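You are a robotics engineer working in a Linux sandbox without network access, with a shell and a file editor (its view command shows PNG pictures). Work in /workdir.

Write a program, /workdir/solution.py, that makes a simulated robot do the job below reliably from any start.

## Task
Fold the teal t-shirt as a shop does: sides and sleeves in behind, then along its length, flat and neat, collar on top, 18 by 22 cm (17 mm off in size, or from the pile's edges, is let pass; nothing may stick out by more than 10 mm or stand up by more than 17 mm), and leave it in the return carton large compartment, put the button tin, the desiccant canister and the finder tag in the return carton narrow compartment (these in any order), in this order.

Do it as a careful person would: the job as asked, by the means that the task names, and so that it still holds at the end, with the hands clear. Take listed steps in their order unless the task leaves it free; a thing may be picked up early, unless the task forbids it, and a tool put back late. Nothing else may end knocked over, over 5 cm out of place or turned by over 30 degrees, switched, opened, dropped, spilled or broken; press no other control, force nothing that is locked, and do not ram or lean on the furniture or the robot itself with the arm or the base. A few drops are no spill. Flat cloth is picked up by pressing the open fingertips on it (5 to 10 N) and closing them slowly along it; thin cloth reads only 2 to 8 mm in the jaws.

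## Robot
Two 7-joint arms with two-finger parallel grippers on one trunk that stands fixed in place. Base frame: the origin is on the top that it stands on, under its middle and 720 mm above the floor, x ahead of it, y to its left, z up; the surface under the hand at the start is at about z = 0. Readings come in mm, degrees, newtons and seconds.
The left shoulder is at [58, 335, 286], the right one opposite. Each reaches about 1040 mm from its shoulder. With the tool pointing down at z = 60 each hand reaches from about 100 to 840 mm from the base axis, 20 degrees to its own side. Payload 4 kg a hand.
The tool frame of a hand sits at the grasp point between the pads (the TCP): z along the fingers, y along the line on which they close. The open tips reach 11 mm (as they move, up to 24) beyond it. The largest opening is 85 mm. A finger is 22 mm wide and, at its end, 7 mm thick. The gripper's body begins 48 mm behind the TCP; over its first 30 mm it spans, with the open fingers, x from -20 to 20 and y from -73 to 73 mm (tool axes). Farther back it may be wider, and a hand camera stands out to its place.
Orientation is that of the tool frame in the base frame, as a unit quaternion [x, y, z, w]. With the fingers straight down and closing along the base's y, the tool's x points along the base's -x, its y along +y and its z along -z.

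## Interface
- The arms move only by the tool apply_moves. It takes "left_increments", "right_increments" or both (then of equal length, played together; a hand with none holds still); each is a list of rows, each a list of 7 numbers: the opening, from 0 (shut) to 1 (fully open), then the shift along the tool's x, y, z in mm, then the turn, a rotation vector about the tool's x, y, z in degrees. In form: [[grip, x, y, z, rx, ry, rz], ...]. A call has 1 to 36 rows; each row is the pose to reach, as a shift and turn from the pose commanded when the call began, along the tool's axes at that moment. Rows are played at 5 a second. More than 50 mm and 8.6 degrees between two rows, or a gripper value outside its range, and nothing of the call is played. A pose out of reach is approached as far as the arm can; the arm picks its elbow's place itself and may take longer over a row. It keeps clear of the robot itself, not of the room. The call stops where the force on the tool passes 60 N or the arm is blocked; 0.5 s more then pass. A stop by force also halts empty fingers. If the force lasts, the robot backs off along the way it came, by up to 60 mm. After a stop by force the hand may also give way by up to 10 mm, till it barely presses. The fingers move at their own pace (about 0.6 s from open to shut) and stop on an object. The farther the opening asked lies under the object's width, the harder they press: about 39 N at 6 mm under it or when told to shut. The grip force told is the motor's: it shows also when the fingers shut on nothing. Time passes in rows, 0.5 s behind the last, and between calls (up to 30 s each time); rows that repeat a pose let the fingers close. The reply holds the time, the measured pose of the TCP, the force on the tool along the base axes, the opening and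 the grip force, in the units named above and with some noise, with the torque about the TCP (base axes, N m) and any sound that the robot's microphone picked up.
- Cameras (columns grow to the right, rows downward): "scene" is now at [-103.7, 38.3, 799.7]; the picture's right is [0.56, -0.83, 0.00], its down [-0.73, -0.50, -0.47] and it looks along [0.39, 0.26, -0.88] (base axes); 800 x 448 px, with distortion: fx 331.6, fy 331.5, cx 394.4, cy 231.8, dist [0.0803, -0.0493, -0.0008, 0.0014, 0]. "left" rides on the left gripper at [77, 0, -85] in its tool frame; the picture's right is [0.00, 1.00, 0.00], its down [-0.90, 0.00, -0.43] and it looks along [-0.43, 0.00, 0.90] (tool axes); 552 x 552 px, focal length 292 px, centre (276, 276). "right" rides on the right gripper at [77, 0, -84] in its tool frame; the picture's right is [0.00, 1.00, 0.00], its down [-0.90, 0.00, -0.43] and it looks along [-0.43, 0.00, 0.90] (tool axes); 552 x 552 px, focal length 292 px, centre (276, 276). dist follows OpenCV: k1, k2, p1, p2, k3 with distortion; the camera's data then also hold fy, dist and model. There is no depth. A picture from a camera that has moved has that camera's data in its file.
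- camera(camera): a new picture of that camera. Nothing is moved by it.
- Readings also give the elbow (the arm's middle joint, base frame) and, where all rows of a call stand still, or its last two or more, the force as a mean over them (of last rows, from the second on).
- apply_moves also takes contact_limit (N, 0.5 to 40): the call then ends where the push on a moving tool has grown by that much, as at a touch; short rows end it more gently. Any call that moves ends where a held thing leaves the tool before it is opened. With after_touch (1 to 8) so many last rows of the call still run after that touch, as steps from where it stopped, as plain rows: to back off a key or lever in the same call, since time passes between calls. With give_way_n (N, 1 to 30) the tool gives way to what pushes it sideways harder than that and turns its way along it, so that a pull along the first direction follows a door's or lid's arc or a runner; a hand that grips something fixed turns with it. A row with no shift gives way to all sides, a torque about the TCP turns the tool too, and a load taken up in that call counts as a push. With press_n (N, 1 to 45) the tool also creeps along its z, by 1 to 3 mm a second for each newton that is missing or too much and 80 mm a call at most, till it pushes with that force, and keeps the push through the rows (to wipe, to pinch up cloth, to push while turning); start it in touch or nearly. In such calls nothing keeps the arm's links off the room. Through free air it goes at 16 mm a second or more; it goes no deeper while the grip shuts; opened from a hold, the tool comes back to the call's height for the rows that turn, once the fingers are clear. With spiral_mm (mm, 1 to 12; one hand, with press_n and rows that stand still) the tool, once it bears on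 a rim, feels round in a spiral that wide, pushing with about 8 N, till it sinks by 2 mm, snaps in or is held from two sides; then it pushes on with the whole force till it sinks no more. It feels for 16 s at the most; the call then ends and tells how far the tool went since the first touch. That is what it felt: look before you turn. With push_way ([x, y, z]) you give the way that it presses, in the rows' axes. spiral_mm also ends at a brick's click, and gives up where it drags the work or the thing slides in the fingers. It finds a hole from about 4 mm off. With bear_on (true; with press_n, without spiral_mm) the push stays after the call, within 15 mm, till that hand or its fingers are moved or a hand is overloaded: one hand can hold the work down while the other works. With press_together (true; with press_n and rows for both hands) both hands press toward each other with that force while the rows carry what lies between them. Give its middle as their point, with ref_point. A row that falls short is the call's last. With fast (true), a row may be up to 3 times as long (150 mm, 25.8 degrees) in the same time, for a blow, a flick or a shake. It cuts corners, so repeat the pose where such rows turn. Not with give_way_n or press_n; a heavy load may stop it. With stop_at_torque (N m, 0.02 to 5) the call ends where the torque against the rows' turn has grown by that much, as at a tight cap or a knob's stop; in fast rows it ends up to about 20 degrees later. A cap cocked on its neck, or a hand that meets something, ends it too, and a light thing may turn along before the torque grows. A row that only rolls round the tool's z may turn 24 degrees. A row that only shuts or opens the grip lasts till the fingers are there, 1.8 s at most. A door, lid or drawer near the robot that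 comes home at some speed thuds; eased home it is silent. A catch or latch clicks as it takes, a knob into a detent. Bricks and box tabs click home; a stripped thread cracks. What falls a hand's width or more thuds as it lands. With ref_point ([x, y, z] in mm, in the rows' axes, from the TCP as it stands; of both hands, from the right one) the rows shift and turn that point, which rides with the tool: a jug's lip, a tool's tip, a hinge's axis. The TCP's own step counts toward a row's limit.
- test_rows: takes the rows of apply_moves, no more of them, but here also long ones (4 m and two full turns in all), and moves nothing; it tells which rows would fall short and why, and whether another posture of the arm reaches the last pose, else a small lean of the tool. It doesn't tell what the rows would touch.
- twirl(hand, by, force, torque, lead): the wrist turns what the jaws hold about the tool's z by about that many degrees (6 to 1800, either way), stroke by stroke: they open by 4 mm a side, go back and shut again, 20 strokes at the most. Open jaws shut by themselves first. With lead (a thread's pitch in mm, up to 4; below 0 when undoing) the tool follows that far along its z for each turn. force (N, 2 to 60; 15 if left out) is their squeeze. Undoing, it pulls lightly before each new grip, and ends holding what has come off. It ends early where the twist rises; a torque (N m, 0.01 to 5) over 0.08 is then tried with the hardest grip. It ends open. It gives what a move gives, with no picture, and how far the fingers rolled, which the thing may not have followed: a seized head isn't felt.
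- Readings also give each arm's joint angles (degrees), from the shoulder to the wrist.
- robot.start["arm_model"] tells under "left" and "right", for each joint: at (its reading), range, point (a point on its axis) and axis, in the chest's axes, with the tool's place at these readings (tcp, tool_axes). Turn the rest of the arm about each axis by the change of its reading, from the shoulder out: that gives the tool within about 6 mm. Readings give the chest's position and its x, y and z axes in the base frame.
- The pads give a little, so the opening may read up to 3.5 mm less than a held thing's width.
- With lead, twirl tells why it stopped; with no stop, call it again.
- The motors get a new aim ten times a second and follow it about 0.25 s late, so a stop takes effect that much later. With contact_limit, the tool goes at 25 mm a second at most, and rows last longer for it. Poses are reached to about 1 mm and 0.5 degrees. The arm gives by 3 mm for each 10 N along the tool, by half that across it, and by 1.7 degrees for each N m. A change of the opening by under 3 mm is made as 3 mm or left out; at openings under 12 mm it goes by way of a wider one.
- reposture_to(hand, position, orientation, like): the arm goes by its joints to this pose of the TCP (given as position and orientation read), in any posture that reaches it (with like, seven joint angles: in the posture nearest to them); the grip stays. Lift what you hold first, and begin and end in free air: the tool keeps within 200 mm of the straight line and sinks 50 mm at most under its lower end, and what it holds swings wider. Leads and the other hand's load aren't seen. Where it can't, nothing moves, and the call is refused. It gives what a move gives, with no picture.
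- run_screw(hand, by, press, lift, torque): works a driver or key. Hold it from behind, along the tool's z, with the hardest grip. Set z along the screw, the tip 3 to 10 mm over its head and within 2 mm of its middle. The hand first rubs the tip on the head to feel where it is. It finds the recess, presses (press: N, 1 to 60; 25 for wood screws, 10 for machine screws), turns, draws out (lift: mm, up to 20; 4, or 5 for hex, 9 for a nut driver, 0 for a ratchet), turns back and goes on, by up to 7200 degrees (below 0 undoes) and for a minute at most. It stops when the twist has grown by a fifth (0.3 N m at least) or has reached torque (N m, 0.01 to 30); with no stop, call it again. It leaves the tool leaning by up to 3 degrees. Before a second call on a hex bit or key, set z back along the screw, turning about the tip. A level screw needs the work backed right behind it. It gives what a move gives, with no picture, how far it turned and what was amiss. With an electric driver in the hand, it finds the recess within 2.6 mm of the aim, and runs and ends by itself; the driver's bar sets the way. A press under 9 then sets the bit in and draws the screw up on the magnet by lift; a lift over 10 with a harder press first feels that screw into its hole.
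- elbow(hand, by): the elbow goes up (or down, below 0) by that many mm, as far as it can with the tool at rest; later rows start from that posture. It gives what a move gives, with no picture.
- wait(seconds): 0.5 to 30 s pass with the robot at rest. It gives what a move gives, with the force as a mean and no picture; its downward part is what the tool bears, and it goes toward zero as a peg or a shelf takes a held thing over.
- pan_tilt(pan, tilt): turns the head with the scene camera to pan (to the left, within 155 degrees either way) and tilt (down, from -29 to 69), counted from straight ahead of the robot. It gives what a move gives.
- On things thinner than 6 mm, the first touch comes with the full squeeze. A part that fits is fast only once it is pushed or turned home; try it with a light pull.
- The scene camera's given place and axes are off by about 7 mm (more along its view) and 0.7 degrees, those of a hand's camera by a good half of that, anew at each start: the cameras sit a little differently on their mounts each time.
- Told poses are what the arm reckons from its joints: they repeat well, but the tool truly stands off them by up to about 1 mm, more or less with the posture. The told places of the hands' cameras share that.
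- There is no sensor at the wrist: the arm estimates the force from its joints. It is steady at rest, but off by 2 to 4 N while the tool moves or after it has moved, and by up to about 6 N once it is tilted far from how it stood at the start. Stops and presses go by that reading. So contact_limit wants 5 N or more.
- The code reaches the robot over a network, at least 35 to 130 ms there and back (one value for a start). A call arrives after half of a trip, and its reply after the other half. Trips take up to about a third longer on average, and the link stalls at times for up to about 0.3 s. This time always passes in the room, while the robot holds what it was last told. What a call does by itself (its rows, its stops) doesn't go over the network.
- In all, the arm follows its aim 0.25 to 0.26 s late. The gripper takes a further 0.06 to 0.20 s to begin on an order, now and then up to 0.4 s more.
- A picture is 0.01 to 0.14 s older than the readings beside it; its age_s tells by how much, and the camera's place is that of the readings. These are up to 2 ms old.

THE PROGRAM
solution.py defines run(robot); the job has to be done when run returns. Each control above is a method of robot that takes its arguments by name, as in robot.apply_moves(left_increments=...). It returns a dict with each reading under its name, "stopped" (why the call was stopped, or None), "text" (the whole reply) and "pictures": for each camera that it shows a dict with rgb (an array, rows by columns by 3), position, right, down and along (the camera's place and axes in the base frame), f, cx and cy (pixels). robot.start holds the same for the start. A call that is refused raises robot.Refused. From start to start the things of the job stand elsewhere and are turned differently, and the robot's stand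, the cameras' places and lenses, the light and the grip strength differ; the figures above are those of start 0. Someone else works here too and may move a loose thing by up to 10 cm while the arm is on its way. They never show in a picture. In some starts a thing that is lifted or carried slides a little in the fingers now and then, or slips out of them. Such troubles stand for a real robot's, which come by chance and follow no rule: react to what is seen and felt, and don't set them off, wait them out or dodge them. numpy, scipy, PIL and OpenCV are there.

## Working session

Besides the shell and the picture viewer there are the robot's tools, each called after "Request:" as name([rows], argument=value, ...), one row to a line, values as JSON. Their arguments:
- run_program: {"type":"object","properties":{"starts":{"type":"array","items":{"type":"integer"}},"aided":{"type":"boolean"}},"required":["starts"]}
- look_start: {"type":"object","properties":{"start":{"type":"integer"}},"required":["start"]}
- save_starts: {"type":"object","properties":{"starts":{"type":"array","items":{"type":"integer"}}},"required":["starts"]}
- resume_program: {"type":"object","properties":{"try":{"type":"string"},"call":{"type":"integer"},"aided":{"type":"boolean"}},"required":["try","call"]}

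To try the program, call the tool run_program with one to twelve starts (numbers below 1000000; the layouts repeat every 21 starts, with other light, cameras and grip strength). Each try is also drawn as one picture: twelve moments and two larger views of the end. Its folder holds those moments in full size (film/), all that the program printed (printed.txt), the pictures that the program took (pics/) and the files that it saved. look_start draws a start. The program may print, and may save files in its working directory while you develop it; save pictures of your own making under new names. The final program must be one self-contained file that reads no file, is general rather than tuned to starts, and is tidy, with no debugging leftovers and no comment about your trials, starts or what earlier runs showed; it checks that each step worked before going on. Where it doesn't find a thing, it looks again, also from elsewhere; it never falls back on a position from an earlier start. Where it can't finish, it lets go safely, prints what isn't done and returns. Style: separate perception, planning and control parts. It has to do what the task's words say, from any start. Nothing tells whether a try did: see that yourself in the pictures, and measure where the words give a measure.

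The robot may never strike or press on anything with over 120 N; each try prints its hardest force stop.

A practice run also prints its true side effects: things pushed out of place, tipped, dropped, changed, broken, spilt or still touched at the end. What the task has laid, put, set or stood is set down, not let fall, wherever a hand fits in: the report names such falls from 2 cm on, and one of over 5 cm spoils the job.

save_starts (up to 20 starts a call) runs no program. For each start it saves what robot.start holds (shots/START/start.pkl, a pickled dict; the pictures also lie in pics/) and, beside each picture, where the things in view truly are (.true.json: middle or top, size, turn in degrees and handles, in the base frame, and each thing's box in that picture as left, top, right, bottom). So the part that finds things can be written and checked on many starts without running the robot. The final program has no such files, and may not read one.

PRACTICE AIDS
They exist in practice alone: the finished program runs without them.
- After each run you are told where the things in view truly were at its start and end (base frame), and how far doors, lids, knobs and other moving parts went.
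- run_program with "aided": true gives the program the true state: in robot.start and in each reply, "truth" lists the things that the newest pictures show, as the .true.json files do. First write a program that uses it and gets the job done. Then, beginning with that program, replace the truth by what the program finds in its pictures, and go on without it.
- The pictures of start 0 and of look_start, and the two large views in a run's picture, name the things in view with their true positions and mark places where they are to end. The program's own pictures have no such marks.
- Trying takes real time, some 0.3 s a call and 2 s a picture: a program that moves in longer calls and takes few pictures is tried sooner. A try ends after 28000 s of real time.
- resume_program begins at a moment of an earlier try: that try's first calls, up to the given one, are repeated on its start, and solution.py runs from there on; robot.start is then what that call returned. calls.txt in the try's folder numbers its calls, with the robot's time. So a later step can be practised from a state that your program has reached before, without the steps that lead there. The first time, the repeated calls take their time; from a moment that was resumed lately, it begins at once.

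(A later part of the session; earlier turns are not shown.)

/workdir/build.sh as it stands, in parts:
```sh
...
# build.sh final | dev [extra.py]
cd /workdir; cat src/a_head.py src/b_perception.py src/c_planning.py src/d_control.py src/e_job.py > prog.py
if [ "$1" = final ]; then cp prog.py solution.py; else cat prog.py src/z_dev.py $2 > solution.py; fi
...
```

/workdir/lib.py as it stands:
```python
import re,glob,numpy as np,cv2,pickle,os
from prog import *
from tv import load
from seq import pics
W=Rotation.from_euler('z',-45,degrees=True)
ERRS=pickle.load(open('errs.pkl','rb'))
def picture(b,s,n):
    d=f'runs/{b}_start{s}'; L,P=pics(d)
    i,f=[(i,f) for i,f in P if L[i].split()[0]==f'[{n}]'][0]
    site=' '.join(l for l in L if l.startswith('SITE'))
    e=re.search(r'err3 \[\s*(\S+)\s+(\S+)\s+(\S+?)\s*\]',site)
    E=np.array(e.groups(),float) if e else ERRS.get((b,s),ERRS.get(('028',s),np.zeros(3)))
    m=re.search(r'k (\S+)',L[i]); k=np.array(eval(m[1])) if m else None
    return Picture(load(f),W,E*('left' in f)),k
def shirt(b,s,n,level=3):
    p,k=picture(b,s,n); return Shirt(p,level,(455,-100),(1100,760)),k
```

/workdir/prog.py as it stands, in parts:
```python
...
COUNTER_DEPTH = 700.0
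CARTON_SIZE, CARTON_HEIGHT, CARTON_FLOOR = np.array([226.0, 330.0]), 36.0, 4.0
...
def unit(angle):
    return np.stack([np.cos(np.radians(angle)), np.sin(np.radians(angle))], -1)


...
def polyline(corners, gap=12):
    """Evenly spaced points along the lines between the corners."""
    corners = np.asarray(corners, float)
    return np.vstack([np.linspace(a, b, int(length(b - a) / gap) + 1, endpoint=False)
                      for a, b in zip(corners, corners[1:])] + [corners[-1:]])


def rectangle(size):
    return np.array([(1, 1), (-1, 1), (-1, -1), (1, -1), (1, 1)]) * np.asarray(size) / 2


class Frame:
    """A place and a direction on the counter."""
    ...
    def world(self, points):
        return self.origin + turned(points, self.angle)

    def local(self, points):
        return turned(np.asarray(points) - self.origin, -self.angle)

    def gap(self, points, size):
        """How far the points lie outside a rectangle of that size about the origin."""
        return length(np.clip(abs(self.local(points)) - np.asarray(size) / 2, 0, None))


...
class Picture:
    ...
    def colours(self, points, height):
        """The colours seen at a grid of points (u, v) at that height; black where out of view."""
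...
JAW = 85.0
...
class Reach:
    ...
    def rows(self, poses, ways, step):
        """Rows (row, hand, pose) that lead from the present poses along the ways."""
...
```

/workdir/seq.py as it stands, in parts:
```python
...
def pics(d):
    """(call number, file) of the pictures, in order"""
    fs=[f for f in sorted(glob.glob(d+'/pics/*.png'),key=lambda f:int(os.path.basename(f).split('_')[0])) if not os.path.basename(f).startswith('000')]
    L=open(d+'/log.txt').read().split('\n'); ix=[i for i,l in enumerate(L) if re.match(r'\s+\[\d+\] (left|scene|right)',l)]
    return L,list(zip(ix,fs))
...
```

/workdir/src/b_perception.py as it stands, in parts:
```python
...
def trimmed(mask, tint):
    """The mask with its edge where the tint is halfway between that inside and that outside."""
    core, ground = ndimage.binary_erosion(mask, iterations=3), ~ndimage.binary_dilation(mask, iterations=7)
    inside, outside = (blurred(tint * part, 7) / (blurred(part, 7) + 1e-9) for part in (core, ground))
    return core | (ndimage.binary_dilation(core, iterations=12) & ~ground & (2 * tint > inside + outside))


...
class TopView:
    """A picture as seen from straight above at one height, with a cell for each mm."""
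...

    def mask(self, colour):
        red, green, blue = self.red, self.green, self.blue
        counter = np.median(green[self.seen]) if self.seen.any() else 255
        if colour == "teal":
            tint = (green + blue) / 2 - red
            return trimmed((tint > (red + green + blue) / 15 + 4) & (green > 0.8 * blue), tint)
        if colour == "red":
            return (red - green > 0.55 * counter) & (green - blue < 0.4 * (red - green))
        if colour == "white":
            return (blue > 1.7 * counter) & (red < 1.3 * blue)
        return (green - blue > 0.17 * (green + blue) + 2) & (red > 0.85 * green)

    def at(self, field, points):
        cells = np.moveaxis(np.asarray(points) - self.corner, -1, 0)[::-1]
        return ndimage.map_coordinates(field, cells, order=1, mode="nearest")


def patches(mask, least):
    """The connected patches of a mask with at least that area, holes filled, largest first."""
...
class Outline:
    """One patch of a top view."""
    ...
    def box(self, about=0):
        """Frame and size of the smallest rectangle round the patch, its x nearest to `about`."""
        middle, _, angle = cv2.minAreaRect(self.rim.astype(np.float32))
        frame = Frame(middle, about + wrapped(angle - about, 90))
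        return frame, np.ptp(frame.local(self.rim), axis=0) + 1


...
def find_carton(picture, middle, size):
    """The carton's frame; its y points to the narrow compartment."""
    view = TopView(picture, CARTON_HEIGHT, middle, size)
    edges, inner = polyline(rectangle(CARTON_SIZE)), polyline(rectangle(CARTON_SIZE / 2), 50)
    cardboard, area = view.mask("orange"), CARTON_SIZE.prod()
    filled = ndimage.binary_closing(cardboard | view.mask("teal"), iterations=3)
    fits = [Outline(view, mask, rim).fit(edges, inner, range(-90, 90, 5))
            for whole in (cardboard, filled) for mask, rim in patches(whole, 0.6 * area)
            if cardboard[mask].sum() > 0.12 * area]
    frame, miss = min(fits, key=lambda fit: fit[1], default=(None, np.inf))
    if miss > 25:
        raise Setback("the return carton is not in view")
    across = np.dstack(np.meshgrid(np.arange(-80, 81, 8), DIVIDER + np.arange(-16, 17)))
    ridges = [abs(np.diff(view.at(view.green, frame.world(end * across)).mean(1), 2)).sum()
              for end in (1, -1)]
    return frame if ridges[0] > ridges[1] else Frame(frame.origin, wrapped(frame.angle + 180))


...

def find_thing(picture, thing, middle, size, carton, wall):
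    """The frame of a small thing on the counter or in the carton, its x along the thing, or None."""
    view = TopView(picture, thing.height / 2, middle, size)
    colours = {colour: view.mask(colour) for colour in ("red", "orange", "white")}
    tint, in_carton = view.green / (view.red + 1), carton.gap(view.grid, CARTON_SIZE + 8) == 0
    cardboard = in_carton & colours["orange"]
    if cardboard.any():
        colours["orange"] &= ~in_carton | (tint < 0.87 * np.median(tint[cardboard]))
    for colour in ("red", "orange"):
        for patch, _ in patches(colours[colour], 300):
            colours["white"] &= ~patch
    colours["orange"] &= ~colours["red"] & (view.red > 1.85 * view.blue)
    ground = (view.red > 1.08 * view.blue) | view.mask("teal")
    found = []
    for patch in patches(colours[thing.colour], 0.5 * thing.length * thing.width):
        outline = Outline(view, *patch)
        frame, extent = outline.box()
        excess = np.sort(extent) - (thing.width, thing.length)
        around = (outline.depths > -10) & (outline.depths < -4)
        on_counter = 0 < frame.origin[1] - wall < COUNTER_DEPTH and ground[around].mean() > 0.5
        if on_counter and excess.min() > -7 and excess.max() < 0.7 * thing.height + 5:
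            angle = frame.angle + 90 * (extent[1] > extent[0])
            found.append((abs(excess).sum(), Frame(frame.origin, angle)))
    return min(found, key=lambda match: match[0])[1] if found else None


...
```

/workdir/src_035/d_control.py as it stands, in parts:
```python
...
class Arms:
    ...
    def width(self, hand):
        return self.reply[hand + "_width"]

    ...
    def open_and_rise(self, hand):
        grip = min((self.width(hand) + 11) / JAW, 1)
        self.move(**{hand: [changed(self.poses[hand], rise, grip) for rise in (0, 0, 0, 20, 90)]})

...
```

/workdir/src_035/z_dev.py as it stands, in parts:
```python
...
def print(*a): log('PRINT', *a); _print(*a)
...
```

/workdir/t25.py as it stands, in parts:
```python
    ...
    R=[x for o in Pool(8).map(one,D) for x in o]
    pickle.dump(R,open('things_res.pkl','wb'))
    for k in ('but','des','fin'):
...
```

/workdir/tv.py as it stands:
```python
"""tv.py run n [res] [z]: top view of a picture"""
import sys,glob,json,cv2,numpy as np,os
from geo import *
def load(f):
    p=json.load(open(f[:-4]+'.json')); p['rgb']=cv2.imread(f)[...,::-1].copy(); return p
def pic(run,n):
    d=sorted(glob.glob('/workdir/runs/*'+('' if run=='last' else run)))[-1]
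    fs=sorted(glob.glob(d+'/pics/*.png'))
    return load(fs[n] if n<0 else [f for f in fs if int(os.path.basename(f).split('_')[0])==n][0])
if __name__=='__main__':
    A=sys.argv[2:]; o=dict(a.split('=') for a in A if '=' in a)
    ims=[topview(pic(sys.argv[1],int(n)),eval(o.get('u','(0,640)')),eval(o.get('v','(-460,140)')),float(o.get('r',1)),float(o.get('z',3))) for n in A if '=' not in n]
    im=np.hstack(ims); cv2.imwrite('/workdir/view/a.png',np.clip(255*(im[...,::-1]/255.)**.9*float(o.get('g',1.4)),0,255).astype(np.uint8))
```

View /workdir/view/a.png

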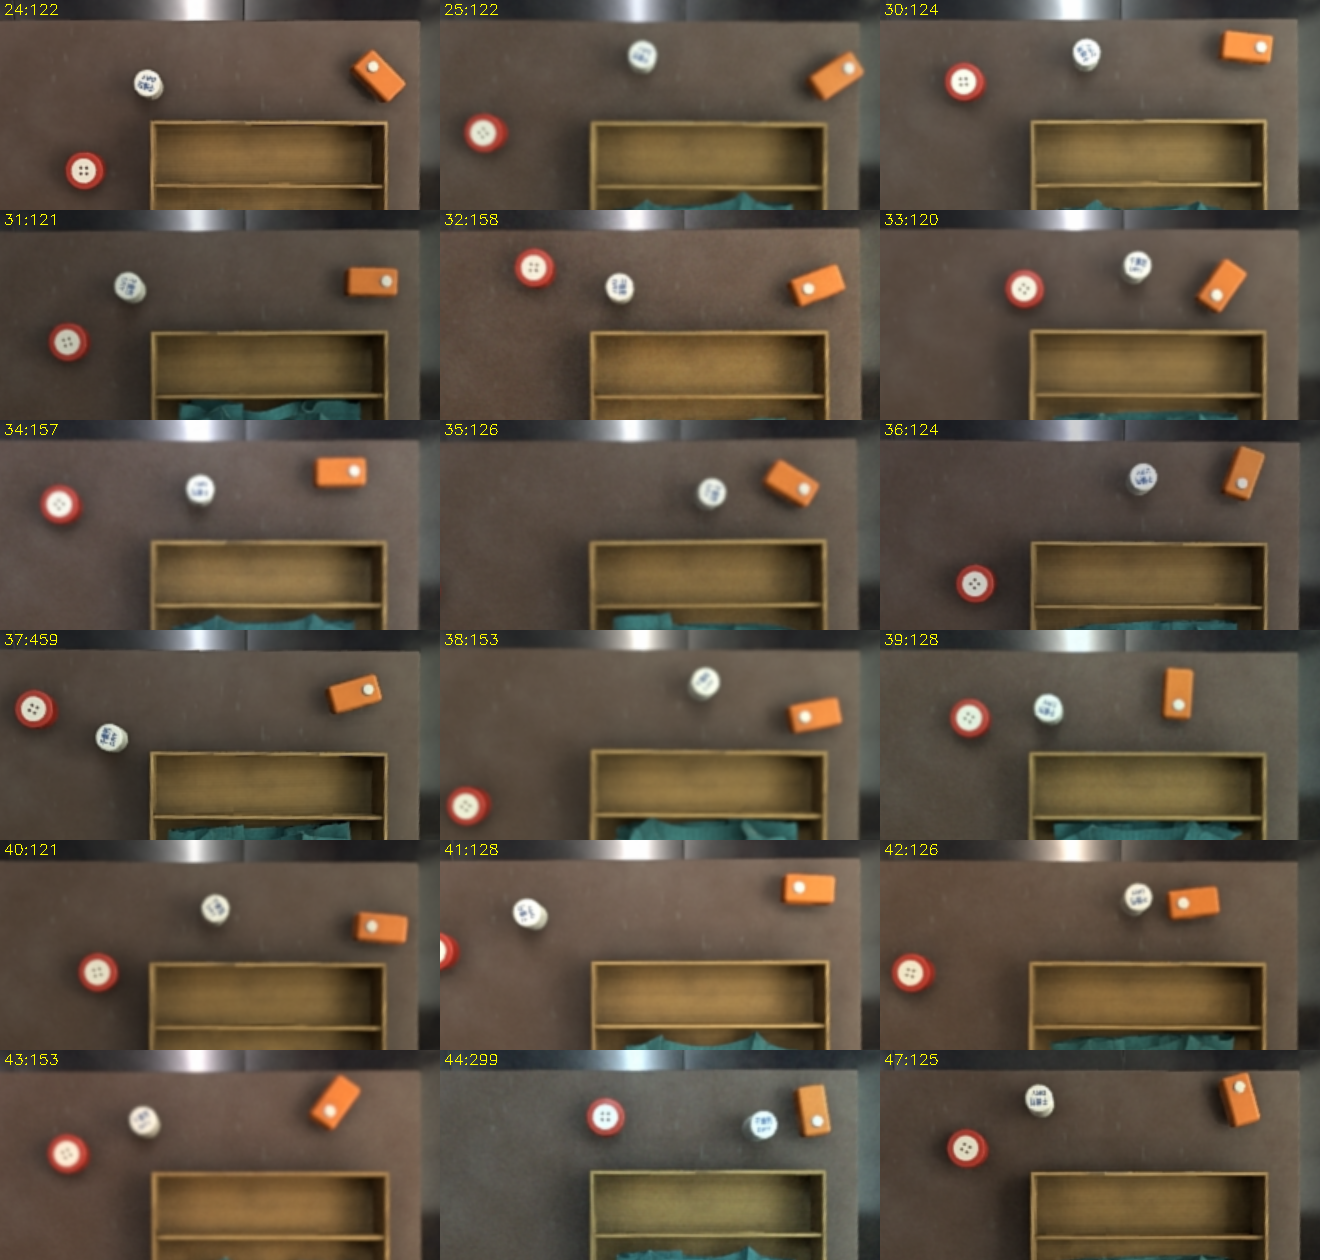

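```bash
cd /workdir && cat > t27.py <<'E'
import sys,pickle,numpy as np,cv2
from lib import *
D=pickle.load(open('things.pkl','rb')); rows=[]
G={}
def gain(b,s,site):
    if (b,s) not in G:
        L,P=pics(f'runs/{b}_start{s}'); n=[int(L[i].split()[0][1:-1]) for i,f in P if 'left' in f][1]
        p,_=picture(b,s,n); carton=Frame(site[1:3],site[3])
        ring=carton.world(polyline(rectangle(CARTON_SIZE+90),4))
        c=p.colours(ring[None],0)[0]; G[b,s]=np.median(c[c[:,1]>0],0)
    return G[b,s]
def med(p,pts,z,q=50):
    c=p.colours(np.array(pts,float)[None],z)[0]; c=c[c[:,1]>0]
    return np.percentile(c,q,0) if len(c)>len(pts)*.7 else np.full(3,np.nan)
ring=lambda c,r:np.add(c[:2],r*unit(np.arange(0,360,12)))
for b,s,n,f,now,close,site in D:
    p,_=picture(b,s,n); g=gain(b,s,site); carton=Frame(site[1:3],site[3]); nan=np.full(3,np.nan)
    r=dict(b=b,s=s,n=n,close=close,g=g)
    out=[v for v in now.values() if carton.gap(np.array(v[:2]),CARTON_SIZE)>0]
    r['counter']=med(p,np.vstack([ring(v,42) for v in out]),0) if out else nan
    r['tin']=med(p,ring(now['but'],15),now['but'][2]+10) if 'but' in now else nan
    r['tag']=med(p,ring(now['fin'],9),now['fin'][2]+10) if 'fin' in now else nan
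    r['can']=med(p,ring(now['des'],11),now['des'][2]+17) if 'des' in now else nan
    r['card']=med(p,carton.world([(x,125) for x in range(-100,101,5)]),4)
    r['teal']=med(p,carton.world([(x,0) for x in range(-60,61,5)]),20)
    rows.append(r)
pickle.dump(rows,open('cols.pkl','wb'))
E
python t27.py; python - <<'E'
import pickle,numpy as np
np.set_printoptions(precision=2,suppress=True,linewidth=170)
R=pickle.load(open('/workdir/cols.pkl','rb')); g=np.array([r['g'] for r in R]); q=[0,2,50,98,100]
print('gain r/g',np.percentile(g[:,0]/g[:,1],q),'b/g',np.percentile(g[:,2]/g[:,1],q),'g',np.percentile(g[:,1],q))
for k in ('counter','tin','tag','can','card','teal'):
    c=np.array([r[k] for r in R]); ok=~np.isnan(c[:,0]); b=(c/g)[ok]; c=c[ok]
    print(k,ok.sum(),'\n  raw r/g',np.percentile(c[:,0]/c[:,1],q),'b/g',np.percentile(c[:,2]/c[:,1],q),'g',np.percentile(c[:,1],q),'\n  bal r/g',np.percentile(b[:,0]/b[:,1],q),'b/g',np.percentile(b[:,2]/b[:,1],q),'g',np.percentile(b[:,1],q))
for r in R:
    if r['b']=='036' and r['s'] in(44,42): print(r['s'],r['n'],int(r['close']),r['g'].round(),*[r[k].round() for k in('counter','tin','tag','can','card')])
E
```

```text
gain r/g [1.04 1.04 1.16 1.23 1.24] b/g [0.8  0.8  0.85 0.9  0.91] g [ 56.74  58.62  77.37  92.92 117.86]
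counter 333 
  raw r/g [0.96 1.01 1.15 1.26 1.28] b/g [0.73 0.8  0.87 0.94 1.  ] g [ 35.44  51.52  84.59 119.42 140.32] 
  bal r/g [0.85 0.93 0.99 1.04 1.13] b/g [0.81 0.95 1.03 1.08 1.11] g [0.42 0.73 1.1  1.37 1.5 ]
tin 391 
  raw r/g [0.86 0.98 2.5  3.19 3.42] b/g [0.62 0.73 0.81 0.93 0.95] g [ 18.2   28.81  66.89 108.28 126.  ] 
  bal r/g [0.83 0.85 2.18 2.73 2.86] b/g [0.78 0.88 0.96 1.09 1.16] g [0.26 0.41 0.87 1.25 1.45]
tag 343 
  raw r/g [0.95 0.97 1.64 1.89 1.92] b/g [0.29 0.31 0.5  0.9  0.93] g [ 18.96  47.34 140.65 184.16 234.68] 
  bal r/g [0.82 0.85 1.42 1.59 1.63] b/g [0.34 0.37 0.6  1.07 1.09] g [0.32 0.59 1.82 2.18 2.39]
can 389 
  raw r/g [0.9  0.92 1.   1.05 1.08] b/g [0.86 0.88 0.94 1.02 1.11] g [ 20.12  59.23 218.84 253.23 254.63] 
  bal r/g [0.77 0.82 0.86 0.9  0.94] b/g [1.03 1.05 1.12 1.2  1.28] g [0.34 0.71 2.83 3.41 3.69]
card 322 
  raw r/g [0.5  0.96 1.27 1.88 2.05] b/g [0.47 0.55 0.6  0.95 1.05] g [ 19.52  28.75 101.42 130.65 173.28] 
  bal r/g [0.44 0.84 1.09 1.56 1.75] b/g [0.56 0.66 0.71 1.11 1.28] g [0.29 0.41 1.32 1.64 1.74]
teal 253 
  raw r/g [0.44 0.45 1.17 1.27 1.28] b/g [0.55 0.55 0.6  1.04 1.05] g [ 28.26  53.05 128.69 163.18 218.86] 
  bal r/g [0.42 0.43 1.03 1.07 1.08] b/g [0.67 0.67 0.7  1.17 1.18] g [0.41 0.75 1.71 2.06 2.18]
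42 126 0 [84. 70. 57.] [92. 75. 61.] [180.  64.  48.] [231. 128.  55.] [223. 218. 203.] [133. 103.  58.]
42 128 1 [84. 70. 57.] [nan nan nan] [85. 64. 51.] [nan nan nan] [nan nan nan] [nan nan nan]
42 130 1 [84. 70. 57.] [nan nan nan] [165.  62.  49.] [nan nan nan] [nan nan nan] [nan nan nan]
42 132 1 [84. 70. 57.] [nan nan nan] [167.  58.  44.] [nan nan nan] [nan nan nan] [nan nan nan]
42 145 0 [84. 70. 57.] [86. 71. 58.] [152.  64.  49.] [205. 113.  47.] [199. 193. 178.] [115.  85.  49.]
42 147 1 [84. 70. 57.] [91. 73. 58.] [173.  50.  36.] [223. 126.  60.] [232. 224. 198.] [110.  79.  45.]
42 160 0 [84. 70. 57.] [91. 75. 63.] [167.  70.  53.] [217. 121.  52.] [199. 194. 180.] [116.  87.  49.]
42 162 1 [84. 70. 57.] [98. 80. 66.] [nan nan nan] [235. 140.  78.] [191. 188. 166.] [110.  82.  47.]
44 299 0 [86. 83. 75.] [95. 94. 87.] [175.  95.  89.] [229. 164.  96.] [221. 242. 244.] [134. 122.  78.]
44 301 1 [86. 83. 75.] [nan nan nan] [170.  70.  61.] [nan nan nan] [195. 212. 217.] [nan nan nan]
44 309 0 [86. 83. 75.] [94. 91. 85.] [175.  84.  75.] [238. 171.  99.] [231. 244. 243.] [142. 130.  83.]
44 311 1 [86. 83. 75.] [nan nan nan] [170.  71.  63.] [nan nan nan] [nan nan nan] [nan nan nan]
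44 324 0 [86. 83. 75.] [100.  99.  90.] [170.  80.  70.] [231. 168.  99.] [228. 243. 243.] [137. 125.  80.]
44 326 1 [86. 83. 75.] [92. 86. 85.] [175.  81.  72.] [nan nan nan] [222. 234. 236.] [119.  97.  68.]
44 331 0 [86. 83. 75.] [108. 107.  98.] [182.  86.  77.] [247. 175. 105.] [238. 243. 243.] [147. 131.  84.]
44 333 1 [86. 83. 75.] [nan nan nan] [49. 56. 53.] [nan nan nan] [nan nan nan] [137. 121.  79.]
44 338 0 [86. 83. 75.] [102. 101.  92.] [173.  82.  72.] [237. 168.  99.] [229. 244. 243.] [141. 128.  82.]
44 340 1 [86. 83. 75.] [nan nan nan] [174.  74.  65.] [nan nan nan] [nan nan nan] [131. 118.  75.]
44 345 0 [86. 83. 75.] [98. 99. 89.] [166.  78.  70.] [228. 163.  93.] [222. 240. 240.] [136. 122.  79.]
44 347 1 [86. 83. 75.] [85. 72. 53.] [166.  77.  69.] [nan nan nan] [205. 223. 223.] [123. 101.  65.]
44 352 0 [86. 83. 75.] [99. 98. 91.] [169.  80.  71.] [233. 166.  94.] [228. 244. 245.] [135. 124.  78.]
44 356 0 [86. 83. 75.] [97. 96. 89.] [164.  79.  70.] [225. 162.  94.] [220. 241. 243.] [133. 121.  77.]
44 358 1 [86. 83. 75.] [93. 89. 77.] [121.  64.  57.] [219. 137.  47.] [225. 250. 249.] [104.  74.  54.]
44 373 0 [86. 83. 75.] [100. 100.  87.] [164.  77.  68.] [208. 136.  63.] [220. 239. 241.] [131. 114.  62.]
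44 375 1 [86. 83. 75.] [95. 91. 82.] [167.  73.  63.] [212. 130.  47.] [231. 253. 252.] [126. 102.  56.]
```

```bash
cd /workdir && python - <<'E'
def sub(f,a,b):
    s=open(f).read(); assert s.count(a)==1,(f,a,s.count(a)); open(f,'w').write(s.replace(a,b))
B='src/b_perception.py'
s=open(B).read()
i=s.index('    def mask(self, colour):'); j=s.index('    def at(self, field, points):')
s=s[:i]+'''    def teal(self):
        tint = (self.green + self.blue) / 2 - self.red
        strong = tint > (self.red + self.green + self.blue) / 15 + 4
        return trimmed(strong & (self.green > 0.8 * self.blue), tint)

    def yellowish(self):
        """Where cardboard or the shirt's print shows."""
        return (self.green - self.blue > 0.17 * (self.green + self.blue) + 2) & (self.red > 0.85 * self.green)

    def colour_masks(self, bare):
        """Where the colours of the small things show, judged against that of the bare counter."""
        red, green, blue = (part / np.median(part[bare]) for part in (self.red, self.green, self.blue))
        warm, yellow = red - green > 0.42, green - blue > 0.35 * (red - green)
        return {"red": warm & ~yellow, "orange": warm & yellow & (red > 1.25 * green),
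                "white": (blue > 1.9) & (red > 0.7 * green) & (red < blue),
                "ground": (red > 0.82 * blue) | (red < 0.6 * green)}

'''+s[j:]
i=s.index('def find_thing('); j=s.index('Flank = ')
s=s[:i]+'''def find_thing(picture, thing, middle, size, carton, wall):
    """The frame of a small thing on the counter or in the carton, its x along the thing, or None."""
    view = TopView(picture, thing.height, middle, size)
    on_counter = view.seen & (abs(view.grid[..., 1] - wall - COUNTER_DEPTH / 2) < COUNTER_DEPTH / 2)
    bare = on_counter & (carton.gap(view.grid, CARTON_SIZE) > 20)
    if not bare.any():
        return None
    masks, top, found = view.colour_masks(bare), np.array([thing.length, thing.width]), []
    for patch in patches(masks[thing.colour], 0.5 * top.prod()):
        outline = Outline(view, *patch)
        frame, extent = outline.box()
        if extent[1] > extent[0]:
            frame, extent = Frame(frame.origin, frame.angle + 90), extent[::-1]
        # The thing's sides show toward the camera, and lengthen the patch that way.
        sides = -frame.local(picture.position[:2]) * thing.height / picture.position[2]
        shift = np.sign(sides) * np.clip(extent - top, 0, abs(sides))
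        excess = extent - top - abs(shift)
        near, far = (abs(outline.depths + gap) < 2.5 for gap in (4, 8))
        stands_free = masks["ground"][far].mean() > 0.5 and masks["red"][near].mean() < 0.3
        if on_counter[patch[0]].mean() > 0.5 and stands_free and excess.min() > -7 and excess.max() < 14:
            found.append((abs(excess).sum(), Frame(frame.world(shift / 2), frame.angle)))
    return min(found, key=lambda match: match[0])[1] if found else None


'''+s[j:]
s=s.replace('view.mask("teal")','view.teal()').replace('view.mask("orange")','view.yellowish()')
open(B,'w').write(s)
sub('src/d_control.py','grip = min((self.width(hand) + 11) / JAW, 1)','grip = np.clip((self.width(hand) + 11) / JAW, 0.4, 1)')
E
grep -n 'mask("' src/*.py; ./build.sh dev x4.py; python t25.py v | cut -c1-130 | grep -v "'026', [07],"
```

```text
1375 solution.py
but far ok 211 err 1.8 5.5 missed 0 false 0
but close ok 150 err 2.7 7.4 missed 13 false 1
des far ok 205 err 2.0 5.7 missed 0 false 0
des close ok 159 err 2.3 5.7 missed 9 false 3
fin far ok 199 err 3.6 6.2 missed 5 false 2
fin close ok 92 err 2.9 5.4 missed 12 false 1
('026', 14, 102, 'fin', False, np.True_, None, [773, 206, 11], None)
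('026', 14, 112, 'fin', False, np.True_, None, [773, 206, 11], None)
('026', 14, 125, 'fin', False, np.True_, None, [773, 206, 11], None)
('026', 14, 127, 'fin', True, np.True_, None, [773, 206, 11], None)
('026', 14, 138, 'fin', False, np.True_, None, [773, 206, 11], None)
('026', 18, 137, 'but', True, np.True_, None, [619, 119, 14], None)
('026', 18, 166, 'fin', False, np.False_, np.float64(267.5761328643728), [689, 112, 15], array([ 658., -154.]))
('026', 18, 185, 'fin', False, np.False_, np.float64(266.49571421349947), [689, 112, 15], array([ 659., -153.]))
('026', 2, 112, 'fin', False, np.True_, None, [794, 210, 11], None)
('026', 2, 127, 'fin', True, np.True_, None, [794, 210, 11], None)
('026', 2, 142, 'des', True, np.True_, None, [757, 109, 21], None)
('026', 4, 104, 'des', True, np.False_, np.float64(295.7019620888422), [621, 214, 17], array([326., 203.]))
('027', 2, 118, 'fin', True, np.True_, None, [794, 210, 11], None)
('027', 6, 134, 'des', True, np.True_, None, [754, 109, 21], None)
('028', 18, 139, 'but', True, np.True_, None, [620, 112, 14], None)
('028', 19, 173, 'des', True, np.True_, None, [755, 109, 21], None)
('028', 4, 139, 'des', True, np.False_, np.float64(308.3702104623867), [621, 214, 17], array([313., 196.]))
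('035', 34, 189, 'des', True, np.True_, None, [757, 112, 21], None)
('036', 37, 478, 'but', True, np.True_, None, [621, 112, 14], None)
('036', 37, 478, 'des', True, np.True_, None, [532, 162, 17], None)
('036', 37, 491, 'des', True, np.False_, np.float64(198.3867268592891), [532, 162, 17], array([702., 264.]))
('036', 37, 491, 'fin', True, np.True_, None, [774, 208, 11], None)
('036', 39, 160, 'but', True, np.True_, None, [619, 117, 14], None)
('036', 42, 128, 'but', True, np.True_, np.float64(18.384776310850235), [484, 124, 10], array([467., 131.]))
('036', 44, 326, 'des', True, np.True_, None, [739, 193, 17], None)
('036', 44, 333, 'but', True, np.True_, None, [618, 115, 14], None)
('036', 44, 347, 'des', True, np.True_, None, [739, 193, 17], None)
('036', 47, 152, 'des', True, np.True_, None, [579, 218, 17], None)
('036', 47, 152, 'fin', True, np.False_, np.float64(177.5314482011439), [780, 221, 11], array([615., 156.]))
```

```bash
cd /workdir && cat > t28.py <<'E'
import sys,pickle,numpy as np,cv2
from lib import *
R=pickle.load(open('things_res.pkl','rb')); T=[]; seen=set()
for r in R:
    b,s,n,k,close,vis,e,truth,got=r
    if not((vis and e is None) or (e is not None and e>=float(sys.argv[1]))): continue
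    if (b,s,k,close) in seen or (b=='026' and s in (0,7)): continue
    seen.add((b,s,k,close)); p,_=picture(b,s,n); c=got if got is not None else truth[:2]
    g=np.dstack(np.meshgrid(np.arange(-55,55,.5),np.arange(55,-55,-.5)))+c
    im=np.clip(p.colours(g,34 if k=='des' else 20)[...,::-1],0,255).astype(np.uint8).copy(); cv2.putText(im,f'{b[1:]}/{s}:{n} {k} {"miss" if e is None else round(e)}',(3,14),0,.5,(0,255,255)); T.append(im)
while len(T)%6: T.append(0*T[0])
cv2.imwrite('view/a.png',np.vstack([np.hstack(T[i:i+6]) for i in range(0,min(len(T),30),6)]))
E
rm -f view/a.png; python t28.py 12
```

```text
(no output)
```

View /workdir/view/a.png

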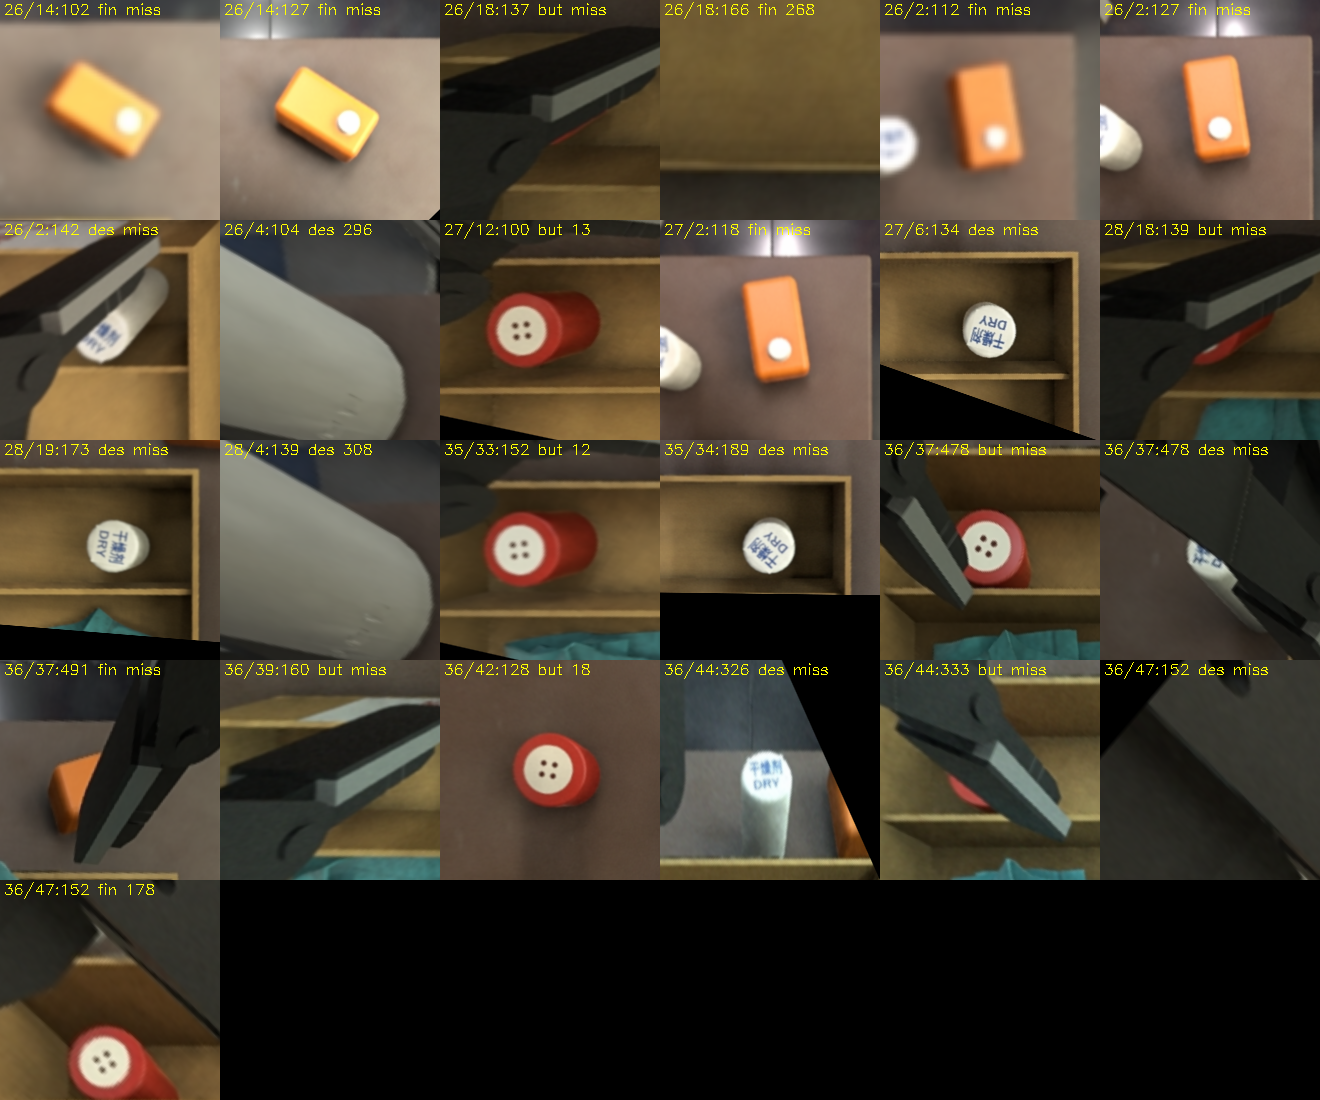

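```bash
cd /workdir && python - <<'E'
B='src/b_perception.py'
s=open(B).read()
i=s.index('    def colour_masks('); j=s.index('    def at(self, field, points):')
s=s[:i]+'''    def colour_masks(self, bare, in_carton):
        """Where the colours of the small things show, judged against the counter and the cardboard."""
        red, green, blue = (part / np.median(part[bare]) + 0.01 for part in (self.red, self.green, self.blue))
        cardboard, yellow = in_carton & self.yellowish(), green - blue > 0.3 * (red - green)
        redder = red / green > 1.15 * np.median((red / green)[cardboard]) if cardboard.any() else True
        return {"red": (red > 1.4 * green) & (red > 1.1) & ~yellow,
                "orange": (red > 1.75 * blue) & (red > 1.2) & yellow & (redder | ~in_carton),
                "white": (blue > 1.6) & (red > 0.7 * green) & (red < blue),
                "ground": (red > 0.82 * blue) & (blue < 1.5) | (red < 0.6 * green)}

'''+s[j:]
s=s.replace('''    bare = on_counter & (carton.gap(view.grid, CARTON_SIZE) > 20)
    if not bare.any():
        return None
    masks, top, found = view.colour_masks(bare), np.array([thing.length, thing.width]), []
''','''    in_carton = carton.gap(view.grid, CARTON_SIZE + 16) == 0
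    if not (on_counter & ~in_carton).any():
        return None
    masks = view.colour_masks(on_counter & ~in_carton, in_carton)
    top, found = np.array([thing.length, thing.width]), []
''')
open(B,'w').write(s)
E
./build.sh dev x4.py; python t25.py v | cut -c1-130 | grep -v "'026', [07],"; rm -f view/a.png; python t28.py 9
```

```text
1378 solution.py
but far ok 208 err 1.8 5.0 missed 3 false 0
but close ok 147 err 2.6 6.1 missed 14 false 1
des far ok 205 err 2.1 5.9 missed 0 false 0
des close ok 163 err 2.3 6.0 missed 4 false 3
fin far ok 203 err 3.6 6.1 missed 0 false 0
fin close ok 90 err 2.7 5.1 missed 12 false 3
('026', 14, 127, 'fin', True, np.True_, None, [773, 206, 11], None)
('026', 18, 137, 'but', True, np.True_, None, [619, 119, 14], None)
('026', 2, 102, 'but', False, np.True_, None, [586, 203, 10], None)
('026', 2, 127, 'fin', True, np.True_, None, [794, 210, 11], None)
('026', 2, 129, 'fin', True, np.True_, None, [794, 210, 11], None)
('027', 2, 118, 'fin', True, np.True_, None, [794, 210, 11], None)
('027', 2, 120, 'fin', True, np.True_, None, [794, 210, 11], None)
('027', 6, 102, 'but', False, np.True_, None, [614, 212, 10], None)
('027', 8, 88, 'des', True, np.False_, np.float64(182.50873595621331), [718, 215, 17], array([544., 271.]))
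('028', 18, 139, 'but', True, np.True_, None, [620, 112, 14], None)
('036', 36, 126, 'des', True, np.False_, np.float64(74.69812185087432), [680, 211, 17], array([606., 201.]))
('036', 37, 478, 'but', True, np.True_, None, [621, 112, 14], None)
('036', 37, 478, 'des', True, np.True_, None, [532, 162, 17], None)
('036', 37, 491, 'fin', True, np.True_, None, [774, 208, 11], None)
('036', 37, 493, 'but', True, np.True_, None, [621, 112, 14], None)
('036', 39, 160, 'but', True, np.True_, None, [619, 117, 14], None)
('036', 42, 128, 'but', True, np.True_, np.float64(18.788294228055936), [484, 124, 10], array([467., 132.]))
('036', 44, 326, 'des', True, np.True_, None, [739, 193, 17], None)
('036', 44, 333, 'but', True, np.True_, None, [618, 115, 14], None)
('036', 44, 347, 'des', True, np.True_, np.float64(59.453656709891774), [739, 193, 17], array([742., 252.]))
('036', 47, 152, 'des', True, np.True_, None, [579, 218, 17], None)
('036', 47, 152, 'fin', True, np.False_, np.float64(184.96297988218012), [780, 221, 11], array([606., 158.]))
('036', 48, 504, 'but', False, np.True_, None, [614, 212, 10], None)
```

View /workdir/view/a.png

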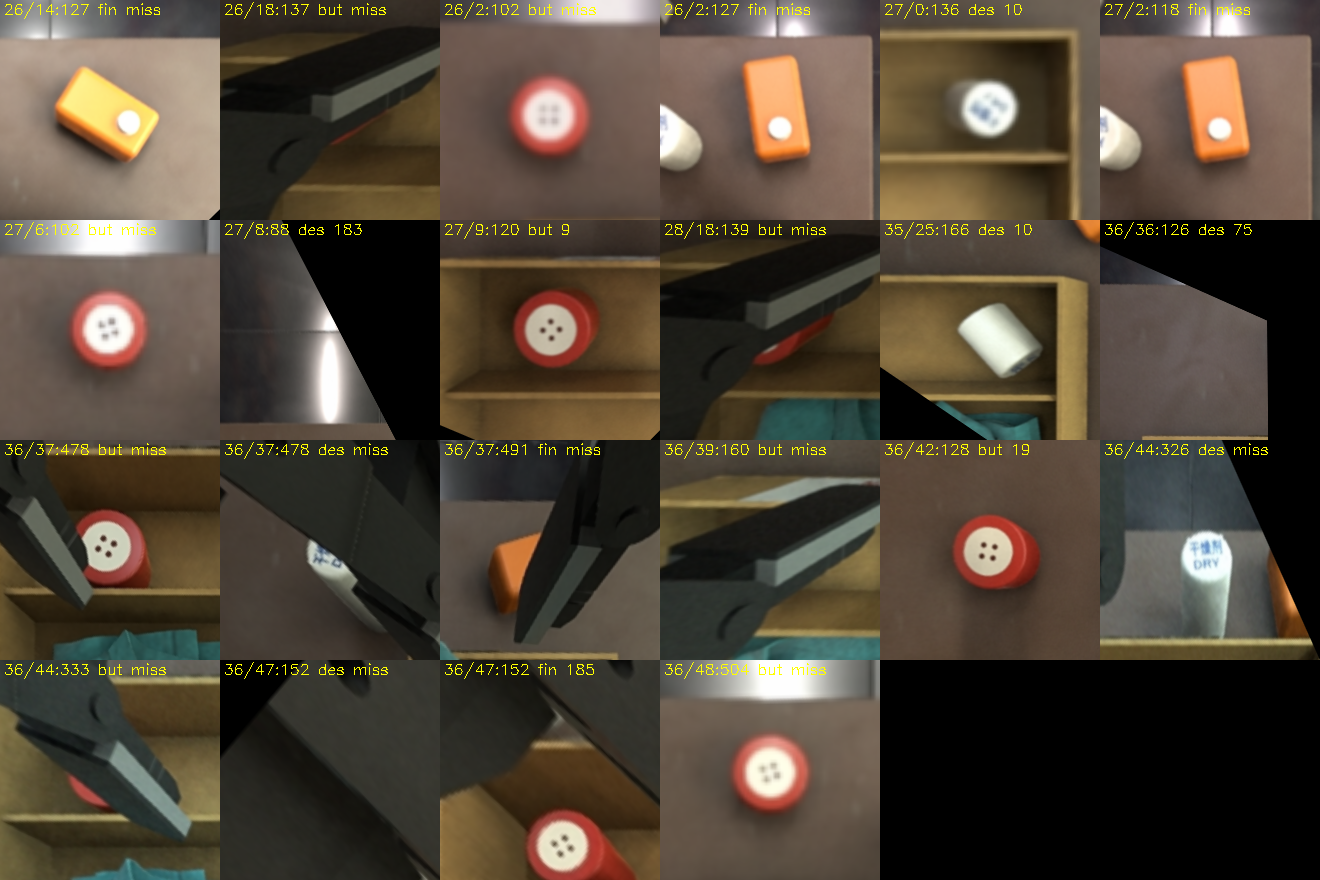

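```bash
cd /workdir && python - <<'E'
B='src/b_perception.py'
s=open(B).read()
i=s.index('    def colour_masks('); j=s.index('    def at(self, field, points):')
s=s[:i]+'''    def tints(self, bare):
        """How much redder, more orange and whiter each cell is than the bare counter."""
        red, green, blue = (part / np.median(part[bare]) for part in (self.red, self.green, self.blue))
        yellow = green - blue > 0.3 * (red - green)
        return {"red": (red - green) * ~yellow, "orange": (red - blue) * yellow * (red > 1.03 * green),
                "white": np.minimum(1.2 * red, 0.9 * blue) - 1}

'''+s[j:]
i=s.index('def find_thing('); j=s.index('Flank = ')
s=s[:i]+'''def top_face(outline, picture, thing):
    """The frame of a thing's top in a patch, and by how much the patch is too long and too wide."""
    frame, extent = outline.box()
    if extent[1] > extent[0]:
        frame, extent = Frame(frame.origin, frame.angle + 90), extent[::-1]
    # The thing's sides show toward the camera, and lengthen the patch that way.
    sides = -frame.local(picture.position[:2]) * thing.height / picture.position[2]
    excess = extent - (thing.length, thing.width)
    shift = np.clip(excess, 0, abs(sides))
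    return Frame(frame.world(np.sign(sides) * shift / 2), frame.angle), excess - shift


def find_thing(picture, thing, middle, size, carton, wall):
    """The frame of a small thing on the counter or in the carton, its x along the thing, or None."""
    view = TopView(picture, thing.height, middle, size)
    on_counter = view.seen & (abs(view.grid[..., 1] - wall - COUNTER_DEPTH / 2) < COUNTER_DEPTH / 2)
    bare = on_counter & (carton.gap(view.grid, CARTON_SIZE) > 10)
    if not bare.any():
        return None
    tints, found = view.tints(bare), []
    tint = tints[thing.colour]
    for level in (0.3, 0.55, 0.9):
        for patch in patches(tint > level, 0.6 * thing.length * thing.width):
            outline = Outline(view, *patch)
            frame, excess = top_face(outline, picture, thing)
            inside, near, far = (abs(outline.depths + gap) < 2.5 for gap in (-4, 4, 8))
            contrast = np.median(tint[inside]) - np.median(tint[far])
            is_label = (tints["red"][near] > 0.3).mean() > 0.5 and thing.colour == "white"
            if (contrast > 0.5 and not is_label and -7 < excess.min() <= excess.max() < 13
                    and view.at(on_counter.astype(float), frame.origin[None])[0] > 0.5):
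                found.append((abs(excess).sum() - 5 * contrast, frame))
    return min(found, key=lambda match: match[0])[1] if found else None


'''+s[j:]
open(B,'w').write(s)
E
./build.sh dev x4.py; time python t25.py v | cut -c1-130 | grep -v "'026', [07],"; rm -f view/a.png; python t28.py 9
```

```text
1384 solution.py
but far ok 211 err 1.8 5.2 missed 0 false 5
but close ok 150 err 2.7 6.9 missed 13 false 1
des far ok 205 err 2.0 5.6 missed 0 false 0
des close ok 167 err 2.4 5.9 missed 1 false 10
fin far ok 205 err 3.3 5.8 missed 0 false 0
fin close ok 94 err 2.6 4.5 missed 6 false 7
('026', 14, 127, 'fin', True, np.True_, None, [773, 206, 11], None)
('026', 17, 111, 'des', True, np.False_, np.float64(377.01929941393513), [681, 216, 17], array([305., 192.]))
('026', 18, 111, 'fin', True, np.False_, np.float64(145.07243290196627), [718, 209, 11], array([599., 126.]))
('026', 18, 137, 'but', True, np.True_, None, [619, 119, 14], None)
('026', 18, 155, 'but', False, np.False_, np.float64(570.4581878702945), [619, 119, 14], array([ 952., -344.]))
('026', 18, 168, 'but', False, np.False_, np.float64(570.4851182816583), [619, 119, 14], array([ 952., -344.]))
('026', 18, 187, 'but', False, np.False_, np.float64(570.6355583451935), [619, 119, 14], array([ 952., -344.]))
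('026', 3, 143, 'but', False, np.False_, np.float64(565.2240172057373), [617, 116, 14], array([ 950., -340.]))
('026', 3, 169, 'but', False, np.False_, np.float64(565.3744192703349), [617, 116, 14], array([ 950., -341.]))
('026', 4, 104, 'des', True, np.False_, np.float64(304.01892643890596), [621, 214, 17], array([317., 202.]))
('028', 18, 139, 'but', True, np.True_, None, [620, 112, 14], None)
('028', 4, 139, 'des', True, np.False_, np.float64(305.6440991142705), [621, 214, 17], array([316., 200.]))
('035', 34, 159, 'des', True, np.False_, np.float64(68.06265365460489), [619, 199, 17], array([581., 256.]))
('036', 37, 478, 'but', True, np.True_, None, [621, 112, 14], None)
('036', 37, 478, 'des', True, np.True_, np.float64(110.02840542332693), [532, 162, 17], array([626., 104.]))
('036', 37, 491, 'des', True, np.False_, np.float64(189.71162326014715), [532, 162, 17], array([696., 256.]))
('036', 37, 491, 'fin', True, np.True_, None, [774, 208, 11], None)
('036', 39, 160, 'but', True, np.True_, None, [619, 117, 14], None)
('036', 42, 128, 'but', True, np.True_, np.float64(19.697715603592208), [484, 124, 10], array([466., 132.]))
('036', 42, 128, 'des', True, np.False_, np.float64(329.7723122386042), [676, 211, 17], array([346., 198.]))
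('036', 44, 326, 'des', True, np.True_, None, [739, 193, 17], None)
('036', 44, 326, 'fin', True, np.False_, np.float64(309.43830400293774), [794, 210, 11], array([572.,  -5.]))
('036', 44, 333, 'but', True, np.True_, None, [618, 115, 14], None)
('036', 44, 347, 'des', True, np.True_, np.float64(147.3041072068257), [739, 193, 17], array([620., 106.]))
('036', 47, 152, 'des', True, np.True_, np.float64(191.08303684565382), [579, 218, 17], array([622.,  32.]))
('036', 47, 152, 'fin', True, np.False_, np.float64(173.50859905673494), [780, 221, 11], array([619., 158.]))
real	0m33.628s
user	1m3.361s
sys	0m2.923s
```

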